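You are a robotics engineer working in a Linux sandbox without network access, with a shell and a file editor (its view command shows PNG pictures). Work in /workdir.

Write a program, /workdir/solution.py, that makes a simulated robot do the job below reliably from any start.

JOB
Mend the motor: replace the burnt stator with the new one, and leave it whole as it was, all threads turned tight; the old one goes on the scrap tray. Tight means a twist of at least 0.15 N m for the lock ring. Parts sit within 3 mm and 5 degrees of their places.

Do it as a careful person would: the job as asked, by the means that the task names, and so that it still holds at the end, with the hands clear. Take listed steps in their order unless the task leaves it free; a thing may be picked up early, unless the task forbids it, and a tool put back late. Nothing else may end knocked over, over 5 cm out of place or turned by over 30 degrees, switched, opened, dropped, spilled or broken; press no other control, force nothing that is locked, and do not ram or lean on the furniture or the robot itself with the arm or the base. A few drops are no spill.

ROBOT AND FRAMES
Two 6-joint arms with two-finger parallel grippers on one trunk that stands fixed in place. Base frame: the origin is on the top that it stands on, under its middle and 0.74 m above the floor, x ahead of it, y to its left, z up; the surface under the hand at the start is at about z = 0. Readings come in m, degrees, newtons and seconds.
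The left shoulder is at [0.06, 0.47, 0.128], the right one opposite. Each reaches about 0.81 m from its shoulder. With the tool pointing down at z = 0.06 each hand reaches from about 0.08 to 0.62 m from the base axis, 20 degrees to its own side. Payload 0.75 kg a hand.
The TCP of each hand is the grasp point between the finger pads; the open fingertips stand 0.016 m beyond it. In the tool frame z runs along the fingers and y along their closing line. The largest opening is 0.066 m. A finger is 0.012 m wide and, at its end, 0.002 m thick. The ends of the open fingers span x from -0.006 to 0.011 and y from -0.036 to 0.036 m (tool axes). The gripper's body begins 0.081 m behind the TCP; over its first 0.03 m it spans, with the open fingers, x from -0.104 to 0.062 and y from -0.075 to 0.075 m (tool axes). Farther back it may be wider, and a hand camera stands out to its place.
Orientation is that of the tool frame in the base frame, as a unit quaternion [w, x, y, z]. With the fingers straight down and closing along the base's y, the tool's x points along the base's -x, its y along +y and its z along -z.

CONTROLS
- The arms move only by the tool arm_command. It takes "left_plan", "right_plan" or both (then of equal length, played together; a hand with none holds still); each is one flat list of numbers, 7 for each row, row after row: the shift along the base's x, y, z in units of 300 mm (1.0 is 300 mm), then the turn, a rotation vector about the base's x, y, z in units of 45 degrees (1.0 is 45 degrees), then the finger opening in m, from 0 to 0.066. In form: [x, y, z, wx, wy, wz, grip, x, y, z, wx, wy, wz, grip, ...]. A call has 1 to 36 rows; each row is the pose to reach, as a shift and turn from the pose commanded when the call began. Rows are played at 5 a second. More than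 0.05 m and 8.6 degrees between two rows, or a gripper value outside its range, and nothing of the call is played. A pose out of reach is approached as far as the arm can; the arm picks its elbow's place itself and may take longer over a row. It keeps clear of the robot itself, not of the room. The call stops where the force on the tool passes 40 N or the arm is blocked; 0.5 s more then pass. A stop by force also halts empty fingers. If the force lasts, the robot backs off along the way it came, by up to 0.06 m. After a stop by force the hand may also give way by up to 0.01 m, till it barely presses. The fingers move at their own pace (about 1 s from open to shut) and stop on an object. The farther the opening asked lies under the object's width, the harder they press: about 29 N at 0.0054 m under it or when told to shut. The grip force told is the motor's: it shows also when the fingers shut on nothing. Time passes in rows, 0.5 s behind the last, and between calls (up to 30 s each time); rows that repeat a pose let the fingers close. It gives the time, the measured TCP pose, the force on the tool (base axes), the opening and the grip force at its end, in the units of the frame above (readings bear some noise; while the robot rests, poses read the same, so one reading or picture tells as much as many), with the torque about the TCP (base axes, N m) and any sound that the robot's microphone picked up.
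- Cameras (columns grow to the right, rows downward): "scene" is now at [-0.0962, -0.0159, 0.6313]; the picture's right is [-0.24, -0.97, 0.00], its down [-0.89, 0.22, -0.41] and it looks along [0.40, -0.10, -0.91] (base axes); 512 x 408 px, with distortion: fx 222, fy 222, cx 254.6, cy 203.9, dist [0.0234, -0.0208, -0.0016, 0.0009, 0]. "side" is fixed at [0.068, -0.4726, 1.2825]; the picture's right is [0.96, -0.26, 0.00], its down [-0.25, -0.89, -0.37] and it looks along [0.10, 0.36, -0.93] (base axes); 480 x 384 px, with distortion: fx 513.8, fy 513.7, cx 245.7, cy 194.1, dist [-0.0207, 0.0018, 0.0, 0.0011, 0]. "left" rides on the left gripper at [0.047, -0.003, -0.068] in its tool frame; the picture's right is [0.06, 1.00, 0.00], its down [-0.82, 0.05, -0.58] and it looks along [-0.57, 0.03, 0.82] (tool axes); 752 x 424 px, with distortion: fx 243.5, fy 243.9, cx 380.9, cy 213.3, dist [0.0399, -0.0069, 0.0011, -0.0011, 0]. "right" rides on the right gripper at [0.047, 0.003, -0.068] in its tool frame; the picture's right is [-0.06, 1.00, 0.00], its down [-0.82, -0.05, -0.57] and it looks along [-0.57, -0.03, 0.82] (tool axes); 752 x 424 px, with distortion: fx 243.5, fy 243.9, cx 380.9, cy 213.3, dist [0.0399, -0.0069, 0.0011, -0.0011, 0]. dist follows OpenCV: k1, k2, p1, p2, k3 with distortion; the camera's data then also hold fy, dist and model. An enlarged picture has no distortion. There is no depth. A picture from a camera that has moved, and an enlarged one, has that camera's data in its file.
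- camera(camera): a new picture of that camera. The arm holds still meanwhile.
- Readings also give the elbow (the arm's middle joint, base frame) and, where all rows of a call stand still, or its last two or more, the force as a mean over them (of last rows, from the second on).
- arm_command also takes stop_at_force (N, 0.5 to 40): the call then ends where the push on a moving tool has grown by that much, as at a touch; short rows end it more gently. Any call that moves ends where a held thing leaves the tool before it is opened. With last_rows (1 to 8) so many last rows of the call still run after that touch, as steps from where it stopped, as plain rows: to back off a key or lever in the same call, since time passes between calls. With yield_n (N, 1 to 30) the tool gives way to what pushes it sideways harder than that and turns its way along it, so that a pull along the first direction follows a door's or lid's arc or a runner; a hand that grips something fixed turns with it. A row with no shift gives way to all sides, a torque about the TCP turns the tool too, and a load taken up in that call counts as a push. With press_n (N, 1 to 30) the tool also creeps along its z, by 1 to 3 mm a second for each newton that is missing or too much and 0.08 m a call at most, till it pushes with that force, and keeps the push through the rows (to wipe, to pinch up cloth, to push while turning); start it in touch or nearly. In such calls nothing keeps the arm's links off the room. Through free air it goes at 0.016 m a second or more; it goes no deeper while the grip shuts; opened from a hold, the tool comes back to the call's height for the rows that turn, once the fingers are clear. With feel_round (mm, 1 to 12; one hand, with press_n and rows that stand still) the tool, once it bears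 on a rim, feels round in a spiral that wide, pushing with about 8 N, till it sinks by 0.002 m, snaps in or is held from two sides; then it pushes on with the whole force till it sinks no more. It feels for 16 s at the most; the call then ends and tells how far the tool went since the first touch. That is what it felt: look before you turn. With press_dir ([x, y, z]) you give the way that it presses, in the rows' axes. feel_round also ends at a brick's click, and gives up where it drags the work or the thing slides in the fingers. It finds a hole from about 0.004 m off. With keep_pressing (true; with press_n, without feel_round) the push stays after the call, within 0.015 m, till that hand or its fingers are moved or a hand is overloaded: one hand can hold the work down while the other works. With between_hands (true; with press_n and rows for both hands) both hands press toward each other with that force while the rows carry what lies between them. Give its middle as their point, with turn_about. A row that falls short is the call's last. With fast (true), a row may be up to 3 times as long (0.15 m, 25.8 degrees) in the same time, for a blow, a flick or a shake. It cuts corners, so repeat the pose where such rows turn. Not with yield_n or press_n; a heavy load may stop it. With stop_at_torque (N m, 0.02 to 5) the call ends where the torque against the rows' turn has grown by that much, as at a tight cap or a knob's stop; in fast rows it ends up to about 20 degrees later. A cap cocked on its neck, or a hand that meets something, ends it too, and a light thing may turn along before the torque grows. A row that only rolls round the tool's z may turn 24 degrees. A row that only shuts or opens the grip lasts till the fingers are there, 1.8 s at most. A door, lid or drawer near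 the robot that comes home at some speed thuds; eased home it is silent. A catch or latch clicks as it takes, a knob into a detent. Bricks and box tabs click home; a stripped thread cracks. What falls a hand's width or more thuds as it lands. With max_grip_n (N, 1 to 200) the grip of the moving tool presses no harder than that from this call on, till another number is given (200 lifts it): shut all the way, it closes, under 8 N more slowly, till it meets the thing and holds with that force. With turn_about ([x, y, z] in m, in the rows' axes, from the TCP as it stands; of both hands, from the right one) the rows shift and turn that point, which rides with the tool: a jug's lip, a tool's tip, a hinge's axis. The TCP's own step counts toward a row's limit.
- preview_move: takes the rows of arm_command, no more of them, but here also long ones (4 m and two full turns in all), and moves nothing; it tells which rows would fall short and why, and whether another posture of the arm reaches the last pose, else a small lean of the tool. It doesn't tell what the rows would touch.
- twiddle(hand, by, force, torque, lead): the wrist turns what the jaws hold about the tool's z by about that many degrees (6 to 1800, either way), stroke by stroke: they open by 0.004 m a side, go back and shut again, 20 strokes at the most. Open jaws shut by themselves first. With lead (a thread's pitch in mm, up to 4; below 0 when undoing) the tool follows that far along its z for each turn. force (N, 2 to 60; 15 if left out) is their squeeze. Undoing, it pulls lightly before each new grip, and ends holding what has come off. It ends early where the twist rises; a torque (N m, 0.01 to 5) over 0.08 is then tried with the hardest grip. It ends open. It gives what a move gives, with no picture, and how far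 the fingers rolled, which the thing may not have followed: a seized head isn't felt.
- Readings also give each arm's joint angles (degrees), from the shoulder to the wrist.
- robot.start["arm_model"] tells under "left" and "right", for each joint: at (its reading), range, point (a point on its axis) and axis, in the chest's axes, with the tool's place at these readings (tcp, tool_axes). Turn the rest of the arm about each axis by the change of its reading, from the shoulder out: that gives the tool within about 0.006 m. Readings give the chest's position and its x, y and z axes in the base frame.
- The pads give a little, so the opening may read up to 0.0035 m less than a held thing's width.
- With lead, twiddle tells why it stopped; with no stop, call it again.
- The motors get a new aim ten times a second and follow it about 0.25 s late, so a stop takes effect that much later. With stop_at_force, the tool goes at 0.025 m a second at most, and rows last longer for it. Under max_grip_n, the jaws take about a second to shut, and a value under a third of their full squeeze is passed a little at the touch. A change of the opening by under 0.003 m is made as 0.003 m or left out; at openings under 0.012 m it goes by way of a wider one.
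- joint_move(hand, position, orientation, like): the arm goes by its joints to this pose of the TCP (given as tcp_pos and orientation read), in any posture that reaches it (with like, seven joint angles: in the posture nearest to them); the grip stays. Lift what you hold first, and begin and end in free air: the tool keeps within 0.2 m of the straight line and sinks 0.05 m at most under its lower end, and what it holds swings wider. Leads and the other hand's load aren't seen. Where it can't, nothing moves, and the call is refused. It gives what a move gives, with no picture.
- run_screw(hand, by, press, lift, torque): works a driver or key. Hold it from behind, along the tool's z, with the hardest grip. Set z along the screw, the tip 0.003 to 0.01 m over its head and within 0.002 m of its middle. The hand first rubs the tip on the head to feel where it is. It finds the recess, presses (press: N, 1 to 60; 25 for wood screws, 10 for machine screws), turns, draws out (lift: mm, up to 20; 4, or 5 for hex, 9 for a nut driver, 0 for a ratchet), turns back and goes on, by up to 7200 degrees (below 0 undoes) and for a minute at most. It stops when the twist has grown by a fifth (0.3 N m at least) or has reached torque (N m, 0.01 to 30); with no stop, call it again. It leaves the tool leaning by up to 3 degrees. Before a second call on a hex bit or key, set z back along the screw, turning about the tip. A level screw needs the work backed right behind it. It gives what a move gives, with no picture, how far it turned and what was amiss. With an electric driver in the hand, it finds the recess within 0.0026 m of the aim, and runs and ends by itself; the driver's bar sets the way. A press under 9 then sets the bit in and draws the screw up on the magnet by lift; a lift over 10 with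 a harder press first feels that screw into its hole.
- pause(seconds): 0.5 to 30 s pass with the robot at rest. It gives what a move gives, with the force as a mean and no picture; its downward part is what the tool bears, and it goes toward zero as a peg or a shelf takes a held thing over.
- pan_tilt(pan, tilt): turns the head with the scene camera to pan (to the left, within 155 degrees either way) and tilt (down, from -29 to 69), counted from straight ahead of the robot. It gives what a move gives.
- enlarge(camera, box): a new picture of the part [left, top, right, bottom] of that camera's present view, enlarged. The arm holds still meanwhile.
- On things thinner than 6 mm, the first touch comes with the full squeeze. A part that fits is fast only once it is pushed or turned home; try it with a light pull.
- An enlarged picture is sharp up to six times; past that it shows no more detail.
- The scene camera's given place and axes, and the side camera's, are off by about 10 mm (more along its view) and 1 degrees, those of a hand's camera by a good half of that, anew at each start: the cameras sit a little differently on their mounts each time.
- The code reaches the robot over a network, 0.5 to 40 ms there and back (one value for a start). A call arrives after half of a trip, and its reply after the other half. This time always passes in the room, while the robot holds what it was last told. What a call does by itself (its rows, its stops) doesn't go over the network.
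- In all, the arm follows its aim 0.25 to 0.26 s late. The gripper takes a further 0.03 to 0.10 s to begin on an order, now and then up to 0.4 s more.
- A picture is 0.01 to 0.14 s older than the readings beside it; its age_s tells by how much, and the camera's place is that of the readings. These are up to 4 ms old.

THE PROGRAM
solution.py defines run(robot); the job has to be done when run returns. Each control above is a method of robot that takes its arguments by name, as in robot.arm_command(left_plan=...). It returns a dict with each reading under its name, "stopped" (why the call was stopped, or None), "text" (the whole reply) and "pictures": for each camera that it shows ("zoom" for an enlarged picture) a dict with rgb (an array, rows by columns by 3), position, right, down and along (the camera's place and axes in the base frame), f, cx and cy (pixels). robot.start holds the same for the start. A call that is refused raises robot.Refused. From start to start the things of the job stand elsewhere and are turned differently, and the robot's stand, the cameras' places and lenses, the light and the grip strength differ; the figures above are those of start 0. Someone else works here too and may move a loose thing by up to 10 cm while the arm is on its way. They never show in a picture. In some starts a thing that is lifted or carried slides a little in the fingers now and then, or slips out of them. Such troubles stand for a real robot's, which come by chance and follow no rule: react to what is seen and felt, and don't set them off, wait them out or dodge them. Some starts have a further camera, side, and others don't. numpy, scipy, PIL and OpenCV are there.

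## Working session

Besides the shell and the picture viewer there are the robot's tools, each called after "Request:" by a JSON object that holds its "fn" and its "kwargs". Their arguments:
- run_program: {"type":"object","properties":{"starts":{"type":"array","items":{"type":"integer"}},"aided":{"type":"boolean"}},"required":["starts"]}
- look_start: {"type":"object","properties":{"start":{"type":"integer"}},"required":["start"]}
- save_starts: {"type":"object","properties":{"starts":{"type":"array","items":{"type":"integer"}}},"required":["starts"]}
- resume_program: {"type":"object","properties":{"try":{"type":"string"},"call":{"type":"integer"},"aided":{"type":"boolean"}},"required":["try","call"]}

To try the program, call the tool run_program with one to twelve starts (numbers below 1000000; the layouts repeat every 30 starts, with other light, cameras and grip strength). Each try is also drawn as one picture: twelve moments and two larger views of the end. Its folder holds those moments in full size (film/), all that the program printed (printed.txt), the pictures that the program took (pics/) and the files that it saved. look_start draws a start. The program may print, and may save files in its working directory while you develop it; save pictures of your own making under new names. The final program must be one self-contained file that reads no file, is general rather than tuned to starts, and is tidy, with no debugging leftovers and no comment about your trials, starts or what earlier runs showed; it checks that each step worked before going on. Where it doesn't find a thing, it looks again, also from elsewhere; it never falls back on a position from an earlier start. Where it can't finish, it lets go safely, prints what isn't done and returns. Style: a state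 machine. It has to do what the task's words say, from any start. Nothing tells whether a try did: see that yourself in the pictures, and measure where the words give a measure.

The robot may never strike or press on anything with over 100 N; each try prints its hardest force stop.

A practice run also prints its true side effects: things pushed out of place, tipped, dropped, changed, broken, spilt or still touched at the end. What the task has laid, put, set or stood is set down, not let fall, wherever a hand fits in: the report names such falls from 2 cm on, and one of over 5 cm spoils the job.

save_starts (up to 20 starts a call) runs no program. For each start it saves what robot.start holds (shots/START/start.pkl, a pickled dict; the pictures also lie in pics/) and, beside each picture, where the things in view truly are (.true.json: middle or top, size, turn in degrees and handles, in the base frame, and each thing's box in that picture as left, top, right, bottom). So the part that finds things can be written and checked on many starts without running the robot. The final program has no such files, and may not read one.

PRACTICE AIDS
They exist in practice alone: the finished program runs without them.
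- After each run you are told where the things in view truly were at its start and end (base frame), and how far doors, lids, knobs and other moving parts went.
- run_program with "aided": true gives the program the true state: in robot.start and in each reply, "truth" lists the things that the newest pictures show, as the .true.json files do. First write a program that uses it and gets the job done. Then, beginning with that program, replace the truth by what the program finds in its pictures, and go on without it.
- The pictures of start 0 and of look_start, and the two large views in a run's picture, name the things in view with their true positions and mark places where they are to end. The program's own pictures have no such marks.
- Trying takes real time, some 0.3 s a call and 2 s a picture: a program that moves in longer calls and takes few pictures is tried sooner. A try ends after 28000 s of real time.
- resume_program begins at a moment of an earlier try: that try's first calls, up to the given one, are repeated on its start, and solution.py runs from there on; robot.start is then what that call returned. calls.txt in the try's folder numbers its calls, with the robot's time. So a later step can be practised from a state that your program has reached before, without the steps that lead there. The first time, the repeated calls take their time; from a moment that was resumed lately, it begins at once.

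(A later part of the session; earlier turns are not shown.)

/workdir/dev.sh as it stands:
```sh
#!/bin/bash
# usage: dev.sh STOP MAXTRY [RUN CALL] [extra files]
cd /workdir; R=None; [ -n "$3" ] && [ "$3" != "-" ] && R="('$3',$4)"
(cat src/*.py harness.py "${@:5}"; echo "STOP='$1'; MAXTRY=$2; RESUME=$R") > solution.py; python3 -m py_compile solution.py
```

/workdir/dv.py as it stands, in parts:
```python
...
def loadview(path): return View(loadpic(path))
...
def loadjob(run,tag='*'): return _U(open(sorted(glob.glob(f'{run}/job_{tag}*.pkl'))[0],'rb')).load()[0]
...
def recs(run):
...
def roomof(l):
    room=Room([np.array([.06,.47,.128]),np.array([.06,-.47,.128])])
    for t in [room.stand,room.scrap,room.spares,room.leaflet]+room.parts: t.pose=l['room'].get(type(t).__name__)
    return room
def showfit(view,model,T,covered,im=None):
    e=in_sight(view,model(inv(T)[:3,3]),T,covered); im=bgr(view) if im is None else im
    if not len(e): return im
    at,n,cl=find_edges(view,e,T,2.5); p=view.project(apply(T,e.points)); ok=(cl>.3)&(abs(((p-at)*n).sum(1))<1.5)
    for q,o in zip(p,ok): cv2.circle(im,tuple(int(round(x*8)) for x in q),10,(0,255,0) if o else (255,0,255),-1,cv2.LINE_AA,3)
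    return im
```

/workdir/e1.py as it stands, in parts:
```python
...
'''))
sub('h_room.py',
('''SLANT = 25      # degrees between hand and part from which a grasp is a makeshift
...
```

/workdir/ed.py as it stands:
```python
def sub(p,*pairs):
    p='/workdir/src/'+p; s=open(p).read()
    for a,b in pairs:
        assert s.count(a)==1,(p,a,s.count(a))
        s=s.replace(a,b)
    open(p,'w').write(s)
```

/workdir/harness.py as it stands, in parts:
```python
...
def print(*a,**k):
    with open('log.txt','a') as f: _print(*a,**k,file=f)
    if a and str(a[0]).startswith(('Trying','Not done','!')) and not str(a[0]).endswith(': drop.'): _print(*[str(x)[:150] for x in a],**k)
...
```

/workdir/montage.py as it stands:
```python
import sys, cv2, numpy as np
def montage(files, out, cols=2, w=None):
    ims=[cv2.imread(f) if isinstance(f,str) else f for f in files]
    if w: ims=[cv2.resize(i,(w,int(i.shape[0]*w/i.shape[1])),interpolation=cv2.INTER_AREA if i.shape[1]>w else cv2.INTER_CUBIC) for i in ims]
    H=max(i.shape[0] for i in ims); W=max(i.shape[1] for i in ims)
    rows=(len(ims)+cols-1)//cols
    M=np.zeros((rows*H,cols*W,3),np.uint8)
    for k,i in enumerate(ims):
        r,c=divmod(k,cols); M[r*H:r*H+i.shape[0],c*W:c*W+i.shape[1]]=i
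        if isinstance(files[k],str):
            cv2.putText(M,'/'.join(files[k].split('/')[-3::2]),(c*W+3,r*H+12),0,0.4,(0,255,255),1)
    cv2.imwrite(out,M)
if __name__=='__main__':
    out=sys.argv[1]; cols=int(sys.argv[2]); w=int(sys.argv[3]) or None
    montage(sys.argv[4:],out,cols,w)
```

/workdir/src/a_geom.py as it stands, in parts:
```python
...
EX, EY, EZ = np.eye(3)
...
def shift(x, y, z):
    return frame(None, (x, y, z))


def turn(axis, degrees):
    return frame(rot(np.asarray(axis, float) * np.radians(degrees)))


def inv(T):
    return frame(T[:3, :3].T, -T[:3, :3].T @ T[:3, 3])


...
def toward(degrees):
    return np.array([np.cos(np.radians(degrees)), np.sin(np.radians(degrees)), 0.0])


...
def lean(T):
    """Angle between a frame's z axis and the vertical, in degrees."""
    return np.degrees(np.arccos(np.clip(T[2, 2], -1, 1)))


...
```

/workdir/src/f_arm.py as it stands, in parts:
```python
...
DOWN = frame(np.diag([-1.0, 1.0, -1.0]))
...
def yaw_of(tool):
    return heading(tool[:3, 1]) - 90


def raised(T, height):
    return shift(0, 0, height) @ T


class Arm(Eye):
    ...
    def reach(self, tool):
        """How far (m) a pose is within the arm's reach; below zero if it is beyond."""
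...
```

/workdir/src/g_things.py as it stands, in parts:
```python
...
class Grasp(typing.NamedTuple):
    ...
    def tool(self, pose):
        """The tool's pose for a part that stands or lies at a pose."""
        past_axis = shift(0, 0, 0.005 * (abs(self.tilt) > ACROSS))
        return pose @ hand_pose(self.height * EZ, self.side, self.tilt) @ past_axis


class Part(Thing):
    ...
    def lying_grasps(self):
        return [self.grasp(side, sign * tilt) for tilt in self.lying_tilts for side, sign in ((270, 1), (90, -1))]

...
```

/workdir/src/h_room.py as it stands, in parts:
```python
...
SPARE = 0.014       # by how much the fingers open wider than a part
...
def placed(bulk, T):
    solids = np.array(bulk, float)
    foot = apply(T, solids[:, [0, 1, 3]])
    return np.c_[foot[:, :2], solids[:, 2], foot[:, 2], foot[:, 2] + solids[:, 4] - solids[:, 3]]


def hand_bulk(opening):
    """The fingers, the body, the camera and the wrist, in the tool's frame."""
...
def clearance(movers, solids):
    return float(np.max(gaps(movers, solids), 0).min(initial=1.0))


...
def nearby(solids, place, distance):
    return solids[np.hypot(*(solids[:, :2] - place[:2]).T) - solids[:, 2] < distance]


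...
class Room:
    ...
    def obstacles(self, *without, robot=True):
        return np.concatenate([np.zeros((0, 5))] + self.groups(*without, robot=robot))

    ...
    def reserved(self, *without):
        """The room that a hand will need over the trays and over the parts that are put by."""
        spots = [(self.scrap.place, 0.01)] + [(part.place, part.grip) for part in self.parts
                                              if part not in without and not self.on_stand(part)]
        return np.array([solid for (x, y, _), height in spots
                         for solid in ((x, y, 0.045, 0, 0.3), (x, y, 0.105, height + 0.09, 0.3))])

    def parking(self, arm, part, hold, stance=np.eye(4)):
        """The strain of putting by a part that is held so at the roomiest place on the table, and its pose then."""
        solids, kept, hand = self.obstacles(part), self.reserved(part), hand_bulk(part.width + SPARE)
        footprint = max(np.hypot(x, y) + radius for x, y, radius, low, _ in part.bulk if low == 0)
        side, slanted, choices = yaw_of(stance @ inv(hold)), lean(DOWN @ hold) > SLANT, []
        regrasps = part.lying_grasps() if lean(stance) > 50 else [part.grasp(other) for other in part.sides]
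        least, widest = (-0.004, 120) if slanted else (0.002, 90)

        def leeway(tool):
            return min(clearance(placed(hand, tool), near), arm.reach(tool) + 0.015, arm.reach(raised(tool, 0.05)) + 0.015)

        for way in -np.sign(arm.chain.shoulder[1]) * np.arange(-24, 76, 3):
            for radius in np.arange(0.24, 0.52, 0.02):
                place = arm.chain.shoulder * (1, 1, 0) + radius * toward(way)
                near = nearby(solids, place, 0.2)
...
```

```bash
cd /workdir && cut -c1-260 runs/048_start74/log.txt | head -70
```

```text
== ROTOR_ON call 593 t=None real 0s cpu 1s
  [596] fly: miss [-1.9  0.   0.1] l tip=[364.  -40.7  66.7] roll=-2 lean=[  0.3 -14.5] F=[-0.1 -0.4  2.4] w=0.0659
  [598] locate: True 0.87/1 shown 1.00 rotor [366.5 -49.4  29.7] yaw -151.1 moved [-1.3  1.5  2.8]
  [602] locate: True 0.83/1 shown 1.00 rotor [367.2 -51.   28.6] yaw -151.5 moved [ 0.8 -1.6 -1.1]
  [610] grip: 90 tilt -98 w 0.0376 hold [29.5  1.5 -1.2] l tip=[360.3 -41.1  17.6] roll=-2 lean=[ -0.5 -15.3] F=[-0.4  0.   3.2] w=0.037 part=[367.2 -51.   28.6] lean 113.4 yaw -151.5
  [614] fly: miss [3.7 0.4 0.4] l tip=[290.1 519.3  48.1] roll=-104 lean=[ -0.6 -12.9] F=[-0.1  0.9  1.1] w=0.037 part=[293.4 507.1  58.6] lean 111.0 yaw -171.4
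  [631] feel: True 56.3:2 54.0:3 52.6:2 50.9:3 48.7:2 46.1:2 44.0:3 41.8:3 40.5:2 38.4:2 36.2:3 34.5:2 32.3:3 30.4:2 29.5:2 27.4:2 27.0:10
  [634] release: l tip=[295.  517.4  17.9] roll=-104 lean=[ -0.3 -13.2] F=[ 0.6  1.1 -3.5] w=0.037 part=[298.1 505.3  28.5] lean 111.3 yaw -171.7
  [639] fly: miss [ 1.6  1.8 -0.3] l tip=[288.6 549.7  57.1] roll=53 lean=[-0.2 37.9] F=[ 0.3 -0.2  2.7] w=0.0659
  [641] locate: True 0.82/1 shown 1.00 rotor [294.3 510.1  27.2] yaw -172.5 moved [-2.8  2.5 -1.8]
  [645] locate: True 0.89/1 shown 1.00 rotor [294.4 510.2  28.3] yaw -172.4 moved [0.1 0.1 1.1]
  [647] grip: 270 tilt 73 w 0.018 hold [ 6.4  0.  -2.7] l tip=[288.6 554.1   5.2] roll=51 lean=[-0.  39.4] F=[ 0.7 -0.3  1.9] w=0.0167 part=[294.4 510.2  28.3] lean 112.5 yaw -172.4
  [652] fly: miss [-3.  -0.3 -3. ] l tip=[227.6 243.8  80.5] roll=-99 lean=[  0.3 -54.7] F=[0.8 1.1 1.9] w=0.0167 part=[236.2 261.8  34.7] lean 18.5 yaw -24.5
  [667] feel: True 32.5:2 30.7:3 28.4:3 25.9:3 24.0:2 22.2:3 20.4:3 18.7:2 16.3:2 14.5:2 12.5:2 10.4:2 8.4:2 7.5:5 7.3:10
  [670] release: l tip=[226.5 241.2  53.5] roll=-99 lean=[  0.9 -55.4] F=[ 4.9  0.  -3.6] w=0.0167 part=[235.3 258.6   7.4] lean 17.8 yaw -24.5
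  [673] fly: miss [-1.3 -3.2  3. ] l tip=[225.9 246.7  91.5] roll=-61 lean=[-1.2  0.7] F=[-1.4  4.2 -1.2] w=0.0657
  [675] search: left True 0.85/6 shown 1.00 rotor [235.6 259.5  -1.1] yaw 149.3 moved [11.  16.  -1.1]
  [679] locate: True 0.86/1 shown 1.00 rotor [235.8 260.   -0.3] yaw 149.4 moved [0.3 0.5 0.8]
  [681] grip: 90 tilt 0 w 0.018 hold [-0.5  0.2 -1.2] l tip=[235.9 260.5  43. ] roll=-70 lean=[-0.2 -0.3] F=[-0.6  0.3  2.8] w=0.0167 part=[235.8 260.   -0.3] lean 0.0 yaw 149.4
  [685] fly: miss [-4.4 -2.4  3.1] l tip=[272.1  73.9 145.2] roll=31 lean=[0.1 0.2] F=[ 4.8 -7.7  0.1] w=0.0167 part=[272.4  74.2 101.9] lean 0.6 yaw -121.0
  [687] hold: 0.94 [ 0.1 -0.  -0.7] [-0.  -0.4  0. ] l tip=[272.1  73.9 145.2] roll=31 lean=[0.1 0.2] F=[ 4.8 -7.7  0.1] w=0.0167 part=[272.4  74.  101.4] lean 0.6 yaw -121.1
  [687] stand: 0.84/4 corr [-0.7 -0.1 -0.1] [-0.3 -0.2 -0.1] thrust stand [268.2  71.4  -0. ] yaw -31.5
  [691] hold: 0.88 [-0.3  0.  -0.6] [-0.  -0.7  0. ] l tip=[266.6  72.3 135.1] roll=30 lean=[-0.7  0. ] F=[-1.3  1.6  0.3] w=0.0167 part=[266.7  71.9  91.3] lean 0.2 yaw -122.6
  [691] stand: 0.61/4 corr [-1.1 -0.5  0.6] [ 0.1 -0.7  0.3] thrust stand [268.2  71.4  -0. ] yaw -31.5
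  [695] hold: 0.87 [-0.   0.  -0.6] [ 0.  -0.4  0. ] l tip=[268.2  71.8 131.4] roll=30 lean=[-0.2 -0.2] F=[-0.6  0.8  0. ] w=0.0167 part=[268.7  71.5  87.5] lean 0.4 yaw -122.2
  [695] stand: 0.82/4 corr [ 1.   0.4 -0.5] [-0.   0.7 -0.3] thrust stand [268.2  71.4  -0. ] yaw -31.5
  [709] enter: True (1.1,-0.0,6.2)2 (0.2,0.3,4.0)0 (0.2,0.2,3.5)2 (-1.1,-0.5,0.3)2 (0.8,1.0,-0.5)1 (-1.0,0.8,-0.6)-1 (0.6,0.6,-1.5)-2 (0.7,-0.8,-1.6)4 (-1.2,-0.3,-1.6)0 (-0.1,0.0,-1.7)0 (0.4,-0.7,-1.9)7 (0.3,-0.2,-2.0)2 (0.3,-0.2,-2.1)5 (0.0,0.4,-4.7)2
      [725] heard: snap 'snap'
  [725] feel: True 73.6:2 72.6:2 70.1:2 68.3:1 65.8:2 63.8:2 62.4:1 60.8:6 60.7:10 60.5:12 60.5:14 60.4:16 60.4:17 60.4:18 60.3:20 58.4:21
  [728] release: l tip=[267.5  71.5 102.6] roll=30 lean=[-1.4 -0.3] F=[-0.6  2.5 -6.4] w=0.0168 part=[267.6  70.4  58.7] lean 1.0 yaw -122.3
  [730] stand: 0.83/2 corr [-0.2 -0.3 -0.3] [ 0.2 -0.1 -0.1] thrust stand [268.2  71.4  -0. ] yaw -31.5
  [730] locate: True 0.93/1 shown 1.00 rotor [268.2  71.4  60.2] yaw -121.8 moved [0.  0.  1.5]
== GUARD_ON call 730 t=862.9 real 133s cpu 8s
  [733] fly: miss [ 4.6 -1.5 -3.5] l tip=[512.8 520.1 180. ] roll=-1 lean=[ -1.2 -15.1] F=[-5.5 -2.4 -0.8] w=0.0658
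  [735] search: left True 0.79/33 shown 0.76 wire guard [518.6 516.5  -1.2] yaw 50.6 moved [ 1.3 -2.1  0.3]
  [739] locate: True 0.80/1 shown 0.71 wire guard [518.6 516.2  -1.2] yaw 50.7 moved [-0.  -0.3  0.1]
  [741] grip: 315 tilt 15 w 0.024 hold [-0.6  0.2 -1.4] l tip=[518.4 516.  125.3] roll=0 lean=[  0. -15.] F=[-0.3 -0.3  5.9] w=0.0232 part=[518.6 516.2  -1.2] lean 0.0 yaw 50.7
  [744] fly: miss [-2.1  2.  -1.9] l tip=[270.1  69.6 265.4] roll=-16 lean=[ -0.8 -15.6] F=[-3.   6.4 -7.2] w=0.0232 part=[268.9  67.8 139. ] lean 1.0 yaw -31.5
  [746] hold: 0.84 [0.  0.1 0. ] [-0.   0.1 -0.1] l tip=[270.1  69.6 265.4] roll=-16 lean=[ -0.8 -15.6] F=[-3.   6.4 -7.2] w=0.0232 part=[269.6  67.7 139. ] lean 1.1 yaw -31.4
  [746] stand: 0.85/4 corr [-0.3 -2.3 -1.9] [ 0.4 -0.1  0.7] thrust stand [268.2  71.4  -0. ] yaw -31.5
  [750] hold: 0.86 [ 0.   0.1 -0. ] [-0.1  0.  -0. ] l tip=[266.9  73.8 158.6] roll=-16 lean=[ -0.2 -14.6] F=[ 1.3 -2.2  0.5] w=0.0232 part=[267.1  74.3  32.1] lean 0.1 yaw -31.7
  [750] stand: 0.88/4 corr [1.7 5.7 2.2] [-1.4  0.4 -0.5] thrust stand [268.2  71.4  -0. ] yaw -31.5
  [755] hold: 0.85 [0.  0.1 0. ] [-0.   0.  -0.1] l tip=[268.5  72.8 157.6] roll=-17 lean=[ -0.5 -15.4] F=[-2.1  6.  -4. ] w=0.0232 part=[268.5  71.6  31.1] lean 0.7 yaw -31.7
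  [755] stand: 0.87/4 corr [ 0.6 -0.3  0.1] [-0.   0.1  0. ] thrust stand [268.2  71.4  -0. ] yaw -31.5
  [778] enter: True (-1.9,-2.2,5.0)1 (-2.6,-0.0,4.3)-0 (0.9,1.2,4.0)0 (-0.5,0.1,1.6)-1 (1.3,0.6,0.3)1 (-1.3,-1.1,-0.0)1 (-1.2,-0.5,-0.5)-1 (0.3,0.8,-1.7)-1 (0.5,0.9,-1.8)-2 (0.7,0.9,-2.0)-1 (0.4,0.2,-2.0)-0 (1.4,-1.9,-1.7)1 (-1.1,0.8,-2.3)-2 (0.7,2.1,-3.0)-0 (
      [786] heard: snap 'snap'
  [786] feel: True 13.5:6 13.4:9 13.3:9 13.1:11 13.2:13 13.2:14 13.2:16 12.2:18
  [789] release: l tip=[268.6  73.6 138.9] roll=-16 lean=[ -0.4 -16.4] F=[ 2.  -3.8 -7.8] w=0.0232 part=[269.3  70.1  12.4] lean 1.8 yaw -31.3
  [791] stand: 0.92/2 corr [-0.2 -3.  -0.2] [1.1 0.  0.1] thrust stand [268.2  71.4  -0. ] yaw -31.5
  [791] locate: True 0.91/1 shown 0.67 wire guard [268.2  71.4  12.1] yaw -31.4 moved [ 0.   0.  -0.3]
== WITHDRAW call 791 t=928.0 real 199s cpu 11s
  [793] fly: miss [-2.8  1.5 -6.6] l tip=[372.8 468.6 256.6] roll=0 lean=[ 0.5 -0.5] F=[ 5.3 -0.2  3.1] w=0.0382
!== END call 793 t=934.2 real 202s cpu 11s
  believed thrust stand [268.2  71.4  -0. ] yaw -31.5
  believed scrap tray [ 380.1 -230.4   -0. ] yaw -11.6
  believed spares tray [343.1 333.7  -0. ] yaw 0.0
  believed leaflet [460. 100.   0.] yaw -3.0
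  believed wire guard [268.2  71.4  12.1] yaw -31.4
  believed rotor [268.2  71.4  60.2] yaw -121.8
  believed lock ring [268.2  71.4  77.2] yaw 122.1
  believed burnt stator [ 383.2 -228.7    4. ] yaw -74.8
  believed new stator [268.2  71.4  63. ] yaw -38.0
```

View /workdir/runs/048_start74/film.png

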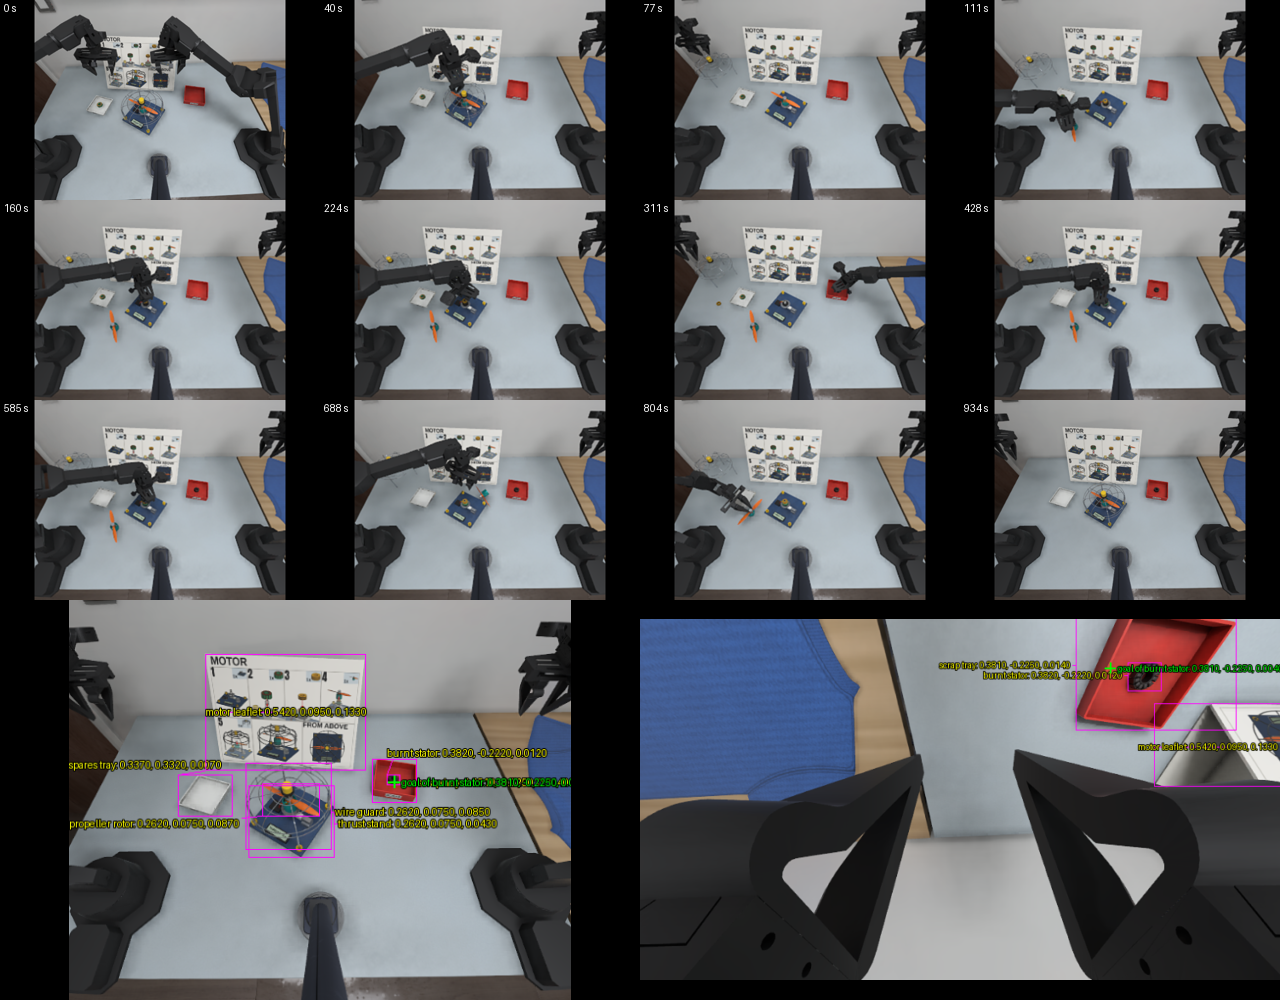

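```bash
cd /workdir && ./dev.sh RING_OFF 7 047_start66 152
```

```text
(no output)
```

Request:
{"fn": "resume_program", "kwargs": {"try": "047_start66", "call": 152, "aided": true}}

```text
start 66: the program ran to its end; ended at 366 s after 136 calls; force stops 0; side effects: none; picture: runs/049_start66/film.png
truly, at the start (base frame, m): thrust stand middle [0.204, -0.094, 0.043], turned -100.0 degrees; new stator middle [0.347, 0.223, 0.012], turned -73.0 degrees; propeller rotor middle [0.204, -0.094, 0.087], turned -100.0 degrees; wire guard middle [0.204, -0.094, 0.085], turned -100.0 degrees; scrap tray top [0.262, -0.298, 0.004], turned -84.0 degrees; motor leaflet middle [0.476, -0.152, 0.133], turned -92.0 degrees; scrap tray middle [0.262, -0.298, 0.014], turned -84.0 degrees; spares tray middle [0.347, 0.223, 0.007], turned -73.0 degrees
truly, at the end (base frame, m): thrust stand middle [0.204, -0.094, 0.043], turned -100.0 degrees; new stator middle [0.347, 0.223, 0.012], turned -73.0 degrees; lock ring middle [0.204, -0.094, 0.08], turned -100.0 degrees; propeller rotor middle [0.121, -0.181, 0.02], turned -44.0 degrees; wire guard middle [0.393, -0.525, 0.073], turned -143.0 degrees; burnt stator middle [0.204, -0.094, 0.069], turned -100.0 degrees; scrap tray top [0.262, -0.298, 0.004], turned -84.0 degrees; scrap tray middle [0.262, -0.298, 0.014], turned -84.0 degrees; spares tray middle [0.347, 0.223, 0.007], turned -73.0 degrees; motor leaflet middle [0.476, -0.152, 0.133], turned -92.0 degrees
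Trying to pull the rotor off: there is no room on the table for the rotor.
Trying to pull the rotor off: there is no room on the table for the rotor.
Trying to pull the rotor off: there is no room on the table for the rotor.
Trying to pull the rotor off: there is no room on the table for the rotor.
Trying to pull the rotor off: there is no room on the table for the rotor.
Not done: pull the rotor off; unscrew the lock ring; put the burnt stator on the scrap tray; fit the new stator; put the lock ring on; turn the lock r
Trying to let go: there is no room on the table for the rotor.
Trying to let go: there is no room on the table for the rotor.
Trying to let go: there is no room on the table for the rotor.
!== END call 288 t=365.6 real 107s cpu 10s
```

```bash
cd /workdir && cut -c1-260 runs/049_start66/log.txt | head -60; ./dev.sh RING_OFF 7 045_start16 94
```

```text
== ROTOR_OFF call 152 t=None real 0s cpu 1s
  [155] fly: miss [0.8 0.4 0.5] r tip=[ 117.3 -185.7   66.1] roll=-22 lean=[19.9 -1. ] F=[0.  1.4 2.7] w=0.066
  [157] locate: True 0.55/7 shown 0.95 rotor [ 110.9 -193.    15.1] yaw 135.5 moved [ 1.4  3.6 -7.8]
  [161] locate: True 0.78/7 shown 0.92 rotor [ 109.1 -195.4   19.6] yaw 134.9 moved [-1.8 -2.4  4.5]
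  [163] grip: 290 tilt 98 w 0.0376 hold [-29.9  -0.7  -0.7] r tip=[ 118.1 -183.1   15.3] roll=-22 lean=[19.9 -9.7] F=[1.8 4.  0.9] w=0.0366 part=[ 109.1 -195.4   19.6] lean 88.8 yaw 134.9
Trying to pull the rotor off: there is no room on the table for the rotor.
== RECOVER call 163 t=253.8 real 14s cpu 6s
== ROTOR_OFF call 165 t=257.1 real 17s cpu 6s
Trying to pull the rotor off: there is no room on the table for the rotor.
== RECOVER call 165 t=257.1 real 18s cpu 6s
== ROTOR_OFF call 167 t=260.4 real 20s cpu 6s
Trying to pull the rotor off: there is no room on the table for the rotor.
== RECOVER call 167 t=260.4 real 21s cpu 7s
== ROTOR_OFF call 169 t=263.7 real 23s cpu 7s
Trying to pull the rotor off: there is no room on the table for the rotor.
== RECOVER call 169 t=263.7 real 24s cpu 7s
== ROTOR_OFF call 171 t=267.0 real 26s cpu 7s
Trying to pull the rotor off: there is no room on the table for the rotor.
Not done: pull the rotor off; unscrew the lock ring; put the burnt stator on the scrap tray; fit the new stator; put the lock ring on; turn the lock ring tight; push the rotor on; push the guard on; take the hands away.
== RECOVER call 171 t=267.0 real 27s cpu 8s
== LET_GO call 173 t=270.4 real 29s cpu 8s
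Trying to let go: there is no room on the table for the rotor.
== RECOVER call 173 t=270.4 real 30s cpu 8s
== LET_GO call 175 t=273.7 real 32s cpu 8s
Trying to let go: there is no room on the table for the rotor.
== RECOVER call 175 t=273.7 real 33s cpu 9s
== LET_GO call 177 t=277.0 real 35s cpu 9s
Trying to let go: there is no room on the table for the rotor.
== RECOVER call 177 t=277.0 real 36s cpu 9s
== LET_GO call 179 t=279.9 real 38s cpu 9s
  [283] feel: True 225.5:2 223.8:2 222.0:2 220.2:3 218.3:3 216.0:2 214.1:2 212.1:3 209.9:2 207.2:2 205.3:2 203.2:3 201.6:2 199.0:2 197.2:3 193.2:1 192.7:2 190.9:3 189.3:2 186.7:3 184.8:2 182.2:2 181.1:4 178.5:3 177.1:3 175.1:2 173.1:2 169.8:3 168.3:2 165.9:3 1
  [286] release: r tip=[ 117.4 -180.7   16. ] roll=-21 lean=[20.1 -8.7] F=[-4.1 -2.9 -3.2] w=0.0366 part=[ 108.6 -193.2   20.5] lean 89.7 yaw 135.9
  [288] fly: miss [-4.2 -8.6  1.7] r tip=[ 374.1 -461.3  248.3] roll=-1 lean=[0.7 0.3] F=[-5.7  0.9 -4.6] w=0.0516
!== END call 288 t=365.6 real 107s cpu 10s
  believed thrust stand [209.6 -87.9   0. ] yaw -10.3
  believed scrap tray [ 267.3 -291.2    0. ] yaw 5.6
  believed spares tray [354.5 230.    0. ] yaw 0.0
  believed leaflet [ 390. -140.    0.] yaw 0.0
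  believed wire guard [ 400.8 -522.5   -1.2] yaw -53.2
  believed rotor [ 108.6 -193.2   20.5] yaw 135.9
  believed lock ring [209.6 -87.9  77.2] yaw -10.3
  believed burnt stator [209.6 -87.9  62.2] yaw -10.3
  believed new stator [354.5 230.    1.6] yaw 7.1
```

Request:
{"fn": "resume_program", "kwargs": {"try": "045_start16", "call": 94, "aided": true}}

```text
start 16: the program ran to its end; ended at 251 s after 104 calls; force stops 0; side effects: none; picture: runs/050_start16/film.png
truly, at the start (base frame, m): thrust stand middle [0.202, 0.023, 0.043], turned -115.0 degrees; new stator middle [0.24, 0.258, 0.012], turned -98.0 degrees; lock ring middle [0.202, 0.023, 0.08], turned -115.0 degrees; propeller rotor middle [0.202, 0.023, 0.087], turned -115.0 degrees; wire guard middle [0.202, 0.023, 0.085], turned -115.0 degrees; scrap tray top [0.168, -0.249, 0.004], turned -122.0 degrees; motor leaflet middle [0.464, 0.005, 0.133], turned -88.0 degrees; spares tray middle [0.24, 0.258, 0.007], turned -98.0 degrees; scrap tray middle [0.168, -0.249, 0.014], turned -122.0 degrees
truly, at the end (base frame, m): thrust stand middle [0.202, 0.023, 0.043], turned -115.0 degrees; new stator middle [0.24, 0.258, 0.012], turned -98.0 degrees; lock ring middle [0.202, 0.023, 0.08], turned -115.0 degrees; propeller rotor middle [0.403, -0.393, 0.027], turned -74.0 degrees; wire guard middle [0.438, 0.439, 0.073], turned -47.0 degrees; burnt stator middle [0.202, 0.023, 0.069], turned -115.0 degrees; scrap tray top [0.165, -0.256, 0.004], turned -119.0 degrees; scrap tray middle [0.165, -0.256, 0.014], turned -119.0 degrees; spares tray middle [0.24, 0.258, 0.007], turned -98.0 degrees; motor leaflet middle [0.464, 0.005, 0.133], turned -88.0 degrees
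!== RING_OFF call 198 t=251.1 real 107s cpu 21s
```

```bash
cd /workdir && cut -c1-260 runs/050_start16/log.txt | head -60
```

```text
== ROTOR_OFF call 94 t=None real 0s cpu 0s
  [97] fly: miss [ 2.1  0.9 -1.5] r tip=[174.4 -76.7  65. ] roll=-66 lean=[19.3  2.1] F=[-0.1  0.8  1.9] w=0.0659
  [99] locate: True 0.84/7 shown 1.00 rotor [192.2 -79.7  27.7] yaw -93.5 moved [ 2.2 -1.5  5.1]
  [103] locate: True 0.84/1 shown 1.00 rotor [192.4 -79.6  27.7] yaw -93.3 moved [ 0.2  0.  -0. ]
  [109] grip: 70 tilt -111 w 0.0376 hold [28.2 -0.6  6.4] r tip=[178.6 -76.8  19.3] roll=-64 lean=[19.1  2.5] F=[2.  2.8 0.1] w=0.0367 part=[192.4 -79.6  27.7] lean 107.6 yaw -93.3
  [112] fly: miss [ 3.4 -3.4 -7.5] r tip=[ 377.8 -390.2   57.4] roll=66 lean=[22.2 -0.5] F=[-5.6 -1.8 -0.4] w=0.0365 part=[ 385.5 -378.7   66.2] lean 110.0 yaw -23.2
  [129] feel: True 64.0:2 62.8:1 60.2:2 58.6:2 56.3:2 54.3:2 52.5:1 49.9:2 48.7:2 46.5:2 44.2:2 42.6:2 40.3:2 38.5:2 36.2:2 34.1:2 33.3:6
  [132] release: r tip=[ 377.4 -389.3   24.4] roll=66 lean=[21.9 -0.8] F=[ 4.5 -0.1  0.3] w=0.0365 part=[ 385.1 -377.8   33.2] lean 110.2 yaw -23.0
  [136] fly: miss [ 2.4 -1.9  0.2] r tip=[ 368.7 -421.2   56.6] roll=84 lean=[  0.3 -38.4] F=[1.3 0.5 2.2] w=0.0656
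  [138] locate: True 0.95/1 shown 1.00 rotor [ 384.  -378.8   31.2] yaw -22.2 moved [-4.3  3.2  2.2]
  [142] locate: True 0.99/1 shown 0.94 rotor [ 383.9 -379.3   31.8] yaw -22.3 moved [-0.1 -0.5  0.6]
  [144] grip: 90 tilt -73 w 0.018 hold [-6.2  0.2 -3. ] r tip=[ 367.2 -420.5    9.4] roll=83 lean=[ -0.1 -38.4] F=[0.3 0.5 4.3] w=0.0167 part=[ 383.9 -379.3   31.8] lean 111.3 yaw -22.3
  [147] fly: miss [-1.7 -0.1  0.5] r tip=[ 346.9 -377.2   77. ] roll=-37 lean=[-0.6 55.4] F=[ 0.4 -0.2  1.2] w=0.0167 part=[ 361.5 -389.9   31.2] lean 17.4 yaw -130.3
  [160] feel: True 29.8:2 26.9:2 25.5:2 23.8:2 22.0:2 19.8:2 17.7:1 15.5:2 14.2:1 11.6:1 10.1:1 8.0:1 6.8:5
  [163] release: r tip=[ 346.1 -377.5   53.1] roll=-37 lean=[-0.6 56.2] F=[ 2.8  0.6 -0.8] w=0.0167 part=[ 360.1 -389.9    7. ] lean 16.7 yaw -130.9
  [166] fly: miss [-0.9  2.2 -1.1] r tip=[ 346.1 -379.5   95.6] roll=-58 lean=[-0.4 -0.3] F=[ 4.5  0.5 -0.1] w=0.0656
  [168] search: right True 0.95/6 shown 1.00 rotor [ 362.  -393.3   -1.6] yaw -135.8 moved [ 16.8 -16.   -1.6]
  [169] fly: miss [ 2.  -0.3 -0.1] r tip=[ 360. -393.   93.] roll=-60 lean=[-0.2  0.1] F=[-5.  -0.5  0.1] w=0.0656
  [171] search: right True 0.77/6 shown 1.00 rotor [ 361.  -392.     3.5] yaw -134.9 moved [-1.   1.4  5.1]
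  [175] locate: True 0.91/1 shown 1.00 rotor [ 362.1 -393.2   -1.3] yaw -135.1 moved [ 1.1 -1.3 -4.8]
  [180] grip: 90 tilt 0 w 0.018 hold [ 0.1 -0.8 -0.2] r tip=[ 362.7 -392.8   43. ] roll=-59 lean=[-0.   0.2] F=[-2.8  0.3 -0.4] w=0.0167 part=[ 362.1 -393.2   -1.3] lean 0.0 yaw -135.1
  [182] fly: miss [-0.2 -0.7  0.2] r tip=[ 412.2 -393.6   74. ] roll=1 lean=[2.  1.3] F=[-5.8 -0.5 -0.8] w=0.0167 part=[ 411.1 -393.1   29.8] lean 2.2 yaw -77.6
  [184] hold: 0.99 [-0.2  0.6 -0.8] [ 0.1  0.6 -0. ] r tip=[ 412.2 -393.6   74. ] roll=1 lean=[2.  1.3] F=[-5.8 -0.5 -0.8] w=0.0167 part=[ 411.2 -392.5   30.6] lean 2.5 yaw -77.6
  [193] feel: True 11.1:1 8.4:2 7.0:2 4.0:2 2.2:2 0.8:3 -0.4:5 -0.7:11
  [196] release: r tip=[ 411.9 -395.    43.3] roll=0 lean=[-0.2 -0.7] F=[ 1.4 -0.1 -2.9] w=0.0167 part=[ 412.8 -395.2   -0.2] lean 0.4 yaw -77.0
  [198] locate: True 0.91/1 shown 1.00 rotor [ 411.8 -394.9   -0.2] yaw -75.6 moved [-1.   0.3  0. ]
!== RING_OFF call 198 t=251.1 real 107s cpu 21s
  believed thrust stand [216.1  23.9  -0. ] yaw -25.6
  believed scrap tray [ 178.2 -247.8   -0. ] yaw -32.8
  believed spares tray [259.8 259.7   0. ] yaw 0.0
  believed leaflet [390.   0.   0.] yaw 0.0
  believed wire guard [442.7 450.5  -4. ] yaw 42.2
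  believed rotor [ 411.8 -394.9   -0.2] yaw -75.6
  believed lock ring [216.1  23.9  77.2] yaw -25.6
  believed burnt stator [216.1  23.9  62.2] yaw -25.6
  believed new stator [259.8 259.7   1.1] yaw 8.3
```

```bash
cd /workdir && cat > t_x.py <<'E'
from t_bench import *
job=loadjob('runs/049_start66','163_'); r=job.room; p=r.rotor; arm=job.right; hold=arm.hold
solids,kept,hand=r.obstacles(p),r.reserved(p),hand_bulk(p.width+SPARE)
print(lean(DOWN@hold))
for L,off in ((111,0),):
  stance=shift(0,0,.029)@turn(EX,L); side=yaw_of(stance@inv(hold)); out=[]
  print(stance@inv(hold),lean(stance@inv(hold)@DOWN))
  for way in np.arange(-24,76,3):
    for radius in np.arange(.24,.52,.02):
        place=arm.chain.shoulder*(1,1,0)+radius*toward(way); near=nearby(solids,place,.2)
        edge=cv2.pointPolygonTest(r.table[:,:2].astype(np.float32),place[:2].tolist(),True)-.019
        for roll in range(-150,151,30):
            pose=shift(*place)@turn(EZ,way+roll-side)@stance; rest=shift(*place)@turn(EZ,way+roll-side)@shift(0,0,.029)@turn(EX,111)
            lw=lambda t:(clearance(placed(hand,t),near),min(arm.reach(t),arm.reach(raised(t,.05)))+.015)
            v=[edge,clearance(placed(p.bulk,pose),near),clearance(placed(p.bulk,pose),kept),*lw(pose@inv(hold)),*max((lw(o.tool(rest)) for o in p.lying_grasps()),key=min)]
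            out.append((min(v[:2]+v[3:]),place[:2].round(2),roll,np.round(v,3)))
  out.sort(key=lambda o:-o[0]); print(L)
  for o in out[:12]: print(*o[1:])
E
python3 t_x.py
```

```text
98.43800997596733
[[ 0.0488  0.94    0.3376 -0.0032]
 [ 0.9731 -0.121   0.1962 -0.018 ]
 [ 0.2253  0.3189 -0.9206  0.0335]
 [ 0.      0.      0.      1.    ]] 22.983923865610265
111
[ 0.17 -0.19] -120 [ 0.157 -0.002  0.027  0.008  0.004  0.001  0.071]
[ 0.36 -0.17] 150 [ 0.054 -0.     0.027  0.007  0.03  -0.004  0.056]
[ 0.37 -0.19] 150 [ 0.034 -0.004  0.027  0.007  0.03  -0.004  0.056]
[ 0.23 -0.18] -150 [ 0.153 -0.     0.017  0.001 -0.005 -0.004  0.016]
[ 0.27 -0.18] -150 [ 0.115  0.001  0.017 -0.005 -0.004 -0.005  0.032]
[ 0.35 -0.11] 150 [ 0.085 -0.002  0.073 -0.003  0.028 -0.005  0.08 ]
[ 0.36 -0.2 ] 150 [ 0.03  -0.005  0.017  0.011  0.031 -0.005  0.037]
[ 0.29 -0.41] 90 [ 0.083 -0.004  0.017  0.001  0.099 -0.005  0.032]
[ 0.21 -0.18] -150 [ 0.172  0.002  0.017  0.012 -0.006 -0.004 -0.003]
[ 0.14 -0.16] -150 [ 0.133 -0.002  0.056  0.005 -0.006 -0.    -0.001]
[ 0.26 -0.17] -150 [ 0.133 -0.004  0.017 -0.001 -0.004 -0.006  0.032]
[ 0.15 -0.25] -60 [ 0.097 -0.006  0.016  0.013  0.025 -0.005  0.151]
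```

View /workdir/runs/049_start66/film/11_366s.png

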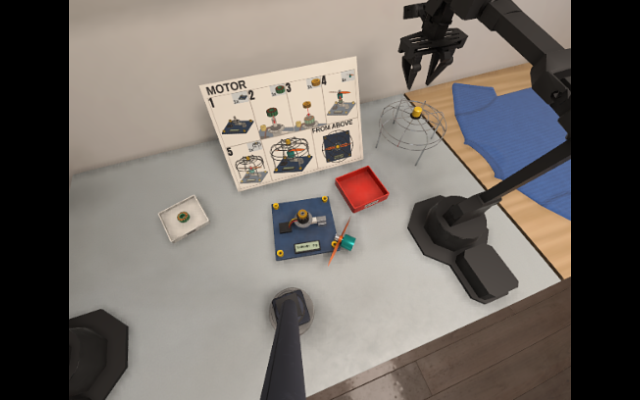

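```bash
cd /workdir && cat > t_e.py <<'E'
from ed import sub
sub('h_room.py',("(-0.004, 120) if slanted","(-0.008, 150) if slanted"))
E
python3 t_e.py; ./dev.sh RING_OFF 7 047_start66 152
```

```text
(no output)
```

Request:
{"fn": "resume_program", "kwargs": {"try": "047_start66", "call": 152, "aided": true}}

```text
start 66: the program ran to its end; ended at 552 s after 214 calls; force stops 1, the hardest at 56 N; side effects: none; picture: runs/051_start66/film.png
truly, at the start (base frame, m): thrust stand middle [0.204, -0.094, 0.043], turned -100.0 degrees; new stator middle [0.347, 0.223, 0.012], turned -73.0 degrees; propeller rotor middle [0.204, -0.094, 0.087], turned -100.0 degrees; wire guard middle [0.204, -0.094, 0.085], turned -100.0 degrees; scrap tray top [0.262, -0.298, 0.004], turned -84.0 degrees; motor leaflet middle [0.476, -0.152, 0.133], turned -92.0 degrees; scrap tray middle [0.262, -0.298, 0.014], turned -84.0 degrees; spares tray middle [0.347, 0.223, 0.007], turned -73.0 degrees
truly, at the end (base frame, m): thrust stand middle [0.204, -0.094, 0.043], turned -100.0 degrees; new stator middle [0.347, 0.223, 0.012], turned -73.0 degrees; lock ring middle [0.204, -0.094, 0.08], turned -100.0 degrees; propeller rotor middle [0.295, -0.379, 0.027], turned -170.0 degrees; wire guard middle [0.393, -0.525, 0.073], turned -143.0 degrees; burnt stator middle [0.204, -0.094, 0.069], turned -100.0 degrees; scrap tray top [0.283, -0.299, 0.004], turned -75.0 degrees; scrap tray middle [0.283, -0.299, 0.014], turned -75.0 degrees; spares tray middle [0.347, 0.223, 0.007], turned -73.0 degrees; motor leaflet middle [0.478, -0.152, 0.133], turned -92.0 degrees
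Trying to pull the rotor off: the rotor isn't between the fingers, which shut to 2 mm.
Trying to pull the rotor off: the right arm was stopped: stopped in row 2 (right hand): the force on the tool passed its limit at 56 N (the readings a
Trying to pull the rotor off: the rotor isn't seen where it was expected.
Trying to pull the rotor off: the rotor isn't seen where it was expected.
Trying to pull the rotor off: the rotor isn't seen where it was expected.
Not done: pull the rotor off; unscrew the lock ring; put the burnt stator on the scrap tray; fit the new stator; put the lock ring on; turn the lock r
!== END call 366 t=551.7 real 251s cpu 55s
```

```bash
cd /workdir && cut -c1-260 runs/051_start66/log.txt | head -70
```

```text
== ROTOR_OFF call 152 t=None real 0s cpu 0s
  [155] fly: miss [-0.7 -0.3  0.5] r tip=[ 118.8 -185.    66.1] roll=-23 lean=[19.7 -0.9] F=[0.4 0.4 3.9] w=0.066
  [157] locate: False 0.50/7 shown 0.95 rotor [ 109.5 -196.6   23. ] yaw 136.0 moved [0. 0. 0.]
  [159] search: right True 0.87/6 shown 0.94 rotor [ 109.5 -195.3   18.9] yaw 135.0 moved [-0.1  1.3 -4. ]
  [163] locate: True 0.82/1 shown 0.90 rotor [ 108.9 -195.7   19.3] yaw 134.9 moved [-0.5 -0.4  0.3]
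  [171] grip: 290 tilt 98 w 0.0376 hold [-30.1   1.4  -2.2] r tip=[ 119.1 -184.3   13.6] roll=-23 lean=[ 19.4 -10.4] F=[-0.3  0.1  0.5] w=0.0369 part=[ 108.9 -195.7   19.3] lean 87.4 yaw 134.9
  [175] fly: miss [-0.3 -0.2 -1.9] r tip=[ 346.7 -206.9   49.5] roll=137 lean=[17.8 14.7] F=[-0.4  1.6  2.6] w=0.0366 part=[ 357.4 -202.1   60.9] lean 111.4 yaw -70.3
  [194] feel: True 59.4:3 56.6:2 54.9:2 53.3:2 51.8:2 50.3:2 47.3:3 45.6:2 43.5:2 41.6:2 39.7:2 37.1:2 35.7:2 33.2:1 32.6:4 31.0:4 28.6:5 26.9:5 26.7:9
  [197] release: r tip=[ 348.4 -208.7   15.3] roll=138 lean=[17.3 14.6] F=[ 4.   5.7 -1.3] w=0.0366 part=[ 359.1 -204.    26.7] lean 111.4 yaw -70.1
  [202] fly: miss [-0.6 -0.2  0.4] r tip=[ 315.8 -217.    56.3] roll=-39 lean=[  0.1 -37.8] F=[0.9 1.  2.7] w=0.066
  [204] locate: True 0.96/1 shown 0.93 rotor [ 358.  -203.9   29.1] yaw -72.4 moved [ 0.9 -1.6  0.1]
  [208] locate: True 0.93/1 shown 0.88 rotor [ 359.4 -202.7   29.4] yaw -72.1 moved [1.3 1.2 0.3]
Trying to pull the rotor off: the rotor isn't between the fingers, which shut to 2 mm.
== RECOVER call 216 t=324.1 real 66s cpu 12s
  [222] fly: miss [-1.2 -3.8  3.4] r tip=[ 330.7 -225.5  196.6] roll=-1 lean=[1.  0.6] F=[-6.1 -3.  -2.8] w=0.066
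  [224] search: right True 0.85/90 shown 1.00 rotor [ 381.1 -198.8   24.8] yaw -81.9 moved [21.7  3.9 -4.5]
== ROTOR_OFF call 224 t=335.5 real 76s cpu 15s
  [227] fly: miss [0.6 0.3 0.3] r tip=[ 336.7 -205.3   51.8] roll=-52 lean=[ -0.  -38.5] F=[0.1 1.7 3.2] w=0.066
  [229] locate: True 0.95/1 shown 1.00 rotor [ 381.3 -198.5   29.1] yaw -82.1 moved [0.2 0.2 4.3]
  [233] locate: True 1.00/1 shown 0.94 rotor [ 381.3 -198.6   29.4] yaw -82.0 moved [-0.1 -0.1  0.2]
      [236] stopped in row 2 (right hand): the force on the tool passed its limit at 56 N (the readings are from after the stop); the commanded pose is now the measured one None
Trying to pull the rotor off: the right arm was stopped: stopped in row 2 (right hand): the force on the tool passed its limit at 56 N (the readings are from after the stop); the commanded pose is now the measured one.
== RECOVER call 236 t=354.3 real 92s cpu 20s
== ROTOR_OFF call 240 t=360.0 real 95s cpu 20s
  [244] fly: miss [ 0.   0.1 -3.3] r tip=[ 370.5 -200.2   73.1] roll=-42 lean=[  0.1 -26.5] F=[0.  1.8 2.9] w=0.066
  [246] locate: True 0.86/1 shown 1.00 rotor [ 382.2 -194.7   28.9] yaw -77.4 moved [ 1.   3.9 -0.5]
  [250] locate: True 0.80/1 shown 1.00 rotor [ 382.3 -194.3   29. ] yaw -77.2 moved [0.1 0.4 0.1]
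  [258] grip: 90 tilt -85 w 0.0376 hold [30.6  1.7 -6.7] r tip=[ 371.9 -198.5   20.3] roll=-36 lean=[  0.  -26.3] F=[2.  2.7 0.7] w=0.0369 part=[ 382.3 -194.3   29. ] lean 111.4 yaw -77.2
  [261] fly: miss [-2.1 -2.8 -2.2] r tip=[ 297.7 -431.1   52.6] roll=-114 lean=[  0.3 -25.8] F=[0.1 0.9 1.6] w=0.0369 part=[ 300.7 -442.    61.2] lean 111.0 yaw -173.5
  [278] feel: True 59.3:3 56.9:3 55.1:3 53.3:3 51.5:3 49.7:3 47.3:2 45.3:2 43.2:2 41.1:3 39.3:2 36.3:3 34.5:3 32.3:2 30.7:2 29.3:5 28.9:10
  [281] release: r tip=[ 297.5 -433.2   20.2] roll=-114 lean=[  1.  -25.9] F=[ 4.3  3.3 -1.7] w=0.0366 part=[ 300.4 -444.1   28.9] lean 111.1 yaw -173.7
  [285] fly: miss [ 2.   0.5 -3.1] r tip=[ 291.8 -401.    59.9] roll=-127 lean=[  0.3 -37.9] F=[1.9 1.4 2.7] w=0.0657
  [287] locate: True 0.96/1 shown 0.97 rotor [ 298.1 -442.1   28.9] yaw -175.0 moved [-0.4  2.7 -0.1]
  [291] locate: True 0.83/1 shown 0.91 rotor [ 298.2 -442.3   29.2] yaw -175.1 moved [ 0.1 -0.2  0.4]
  [299] grip: 90 tilt -73 w 0.018 hold [-7.7  2.5 -3.6] r tip=[ 291.8 -397.2    5.7] roll=-128 lean=[ -0.5 -37.8] F=[-0.1 -4.3 25.4] w=0.0168 part=[ 298.2 -442.3   29.2] lean 111.1 yaw -175.1
  [303] fly: miss [1.4 1.3 0.2] r tip=[ 305.8 -390.8   77.3] roll=56 lean=[ 0.2 55.1] F=[0.3 0.9 1. ] w=0.0168 part=[ 296.2 -371.6   30.8] lean 18.3 yaw 17.5
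  [317] feel: True 28.2:3 26.6:2 24.0:2 22.3:2 21.1:2 19.2:2 16.7:2 15.3:1 13.1:2 10.8:2 9.2:2 6.7:2 5.1:5 4.8:8
  [320] release: r tip=[ 305.7 -389.5   51.5] roll=55 lean=[ 0.  55.1] F=[-0.1 -2.7 -3.7] w=0.0168 part=[ 296.4 -370.1    5. ] lean 18.3 yaw 17.2
  [324] fly: miss [2.6 0.6 1.1] r tip=[ 304.5 -390.1   93.4] roll=-97 lean=[-2.2 -8.5] F=[-5.  -2.5 -0.8] w=0.0657
  [326] search: right False 0.50/90 shown 0.82 rotor [ 307.2 -389.6    0. ] yaw 18.0 moved [0. 0. 0.]
Trying to pull the rotor off: the rotor isn't seen where it was expected.
== RECOVER call 326 t=480.2 real 196s cpu 41s
  [332] fly: miss [-1.5 -3.   0.2] r tip=[ 308.6 -386.5  199.8] roll=1 lean=[1.7 2.3] F=[-5.   0.2 -3.5] w=0.0657
  [334] search: right True 0.84/6 shown 1.00 rotor [ 302.7 -374.3   -3.3] yaw 9.0 moved [-4.5 15.3 -3.3]
== ROTOR_OFF call 334 t=493.9 real 205s cpu 41s
  [337] fly: miss [-0.2 -0.5 -0.9] r tip=[ 302.8 -373.8   92.1] roll=-109 lean=[ 0.3 -8.1] F=[4.2 3.3 0.7] w=0.0657
  [339] search: right True 0.37/90 shown 0.97 rotor [ 301.7 -375.4    8.4] yaw 12.6 moved [-1.  -1.1 11.7]
  [343] locate: False 0.45/7 shown 1.00 rotor [ 301.7 -375.4    8.4] yaw 12.6 moved [0. 0. 0.]
Trying to pull the rotor off: the rotor isn't seen where it was expected.
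== RECOVER call 343 t=509.7 real 222s cpu 48s
  [349] fly: miss [-1.2 -2.   1.8] r tip=[ 302.9 -373.4  198.2] roll=0 lean=[1.7 2.5] F=[-5.3  0.3 -4. ] w=0.0657
  [351] search: right True 0.86/6 shown 1.00 rotor [ 302.9 -374.4   -2.6] yaw 8.9 moved [  1.3   1.  -11. ]
== ROTOR_OFF call 351 t=521.8 real 229s cpu 48s
  [354] fly: miss [ 1.  -0.8 -1.2] r tip=[ 302.  -373.6   93.1] roll=-108 lean=[ 0.4 -7.8] F=[ 5.   2.8 -0.1] w=0.0657
  [356] search: right True 0.60/90 shown 0.95 rotor [ 301.7 -375.1    8.5] yaw 12.5 moved [-1.2 -0.7 11.1]
  [360] locate: False 0.45/7 shown 1.00 rotor [ 301.7 -375.1    8.5] yaw 12.5 moved [0. 0. 0.]
Trying to pull the rotor off: the rotor isn't seen where it was expected.
Not done: pull the rotor off; unscrew the lock ring; put the burnt stator on the scrap tray; fit the new stator; put the lock ring on; turn the lock ring tight; push the rotor on; push the guard on; take the hands away.
== RECOVER call 360 t=538.1 real 245s cpu 55s
== LET_GO call 364 t=544.1 real 248s cpu 55s
  [366] fly: miss [-4.9 -3.1  3.1] r tip=[ 374.8 -466.8  246.9] roll=-0 lean=[1.6 2.6] F=[-6.6  0.7 -4.5] w=0.0657
!== END call 366 t=551.7 real 251s cpu 55s
  believed thrust stand [209.6 -87.9   0. ] yaw -10.3
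  believed scrap tray [ 267.3 -291.2    0. ] yaw 5.6
  believed spares tray [354.5 230.    0. ] yaw 0.0
  believed leaflet [ 390. -140.    0.] yaw 0.0
  believed wire guard [ 400.8 -522.5   -1.2] yaw -53.2
  believed rotor [ 301.7 -375.1    8.5] yaw 12.5
  believed lock ring [209.6 -87.9  77.2] yaw -10.3
  believed burnt stator [209.6 -87.9  62.2] yaw -10.3
```

```bash
cd /workdir && cat > t_x.py <<'E'
from dv import *
L=recs('runs/051_start66'); ims=[]
for l in L:
    if l['call'] in (326,334,339,343,356,208,233):
        room=roomof(l); p=room.rotor; T=inv(l['cam'])@l['pose']
        for f in l['files']:
            v=loadview(f); im=showfit(v,p.model,T,None); cv2.putText(im,str(l['call']),(10,30),0,1,(0,0,255),2); ims.append(im)
print(len(ims))
rows=[np.hstack([cv2.resize(i,(564,318)) for i in ims[k:k+4]]+[np.zeros((318,564,3),np.uint8)]*(4-len(ims[k:k+4]))) for k in range(0,len(ims),4)]
cv2.imwrite('v/a.png',np.vstack(rows))
E
python3 t_x.py
```

```text
14
```

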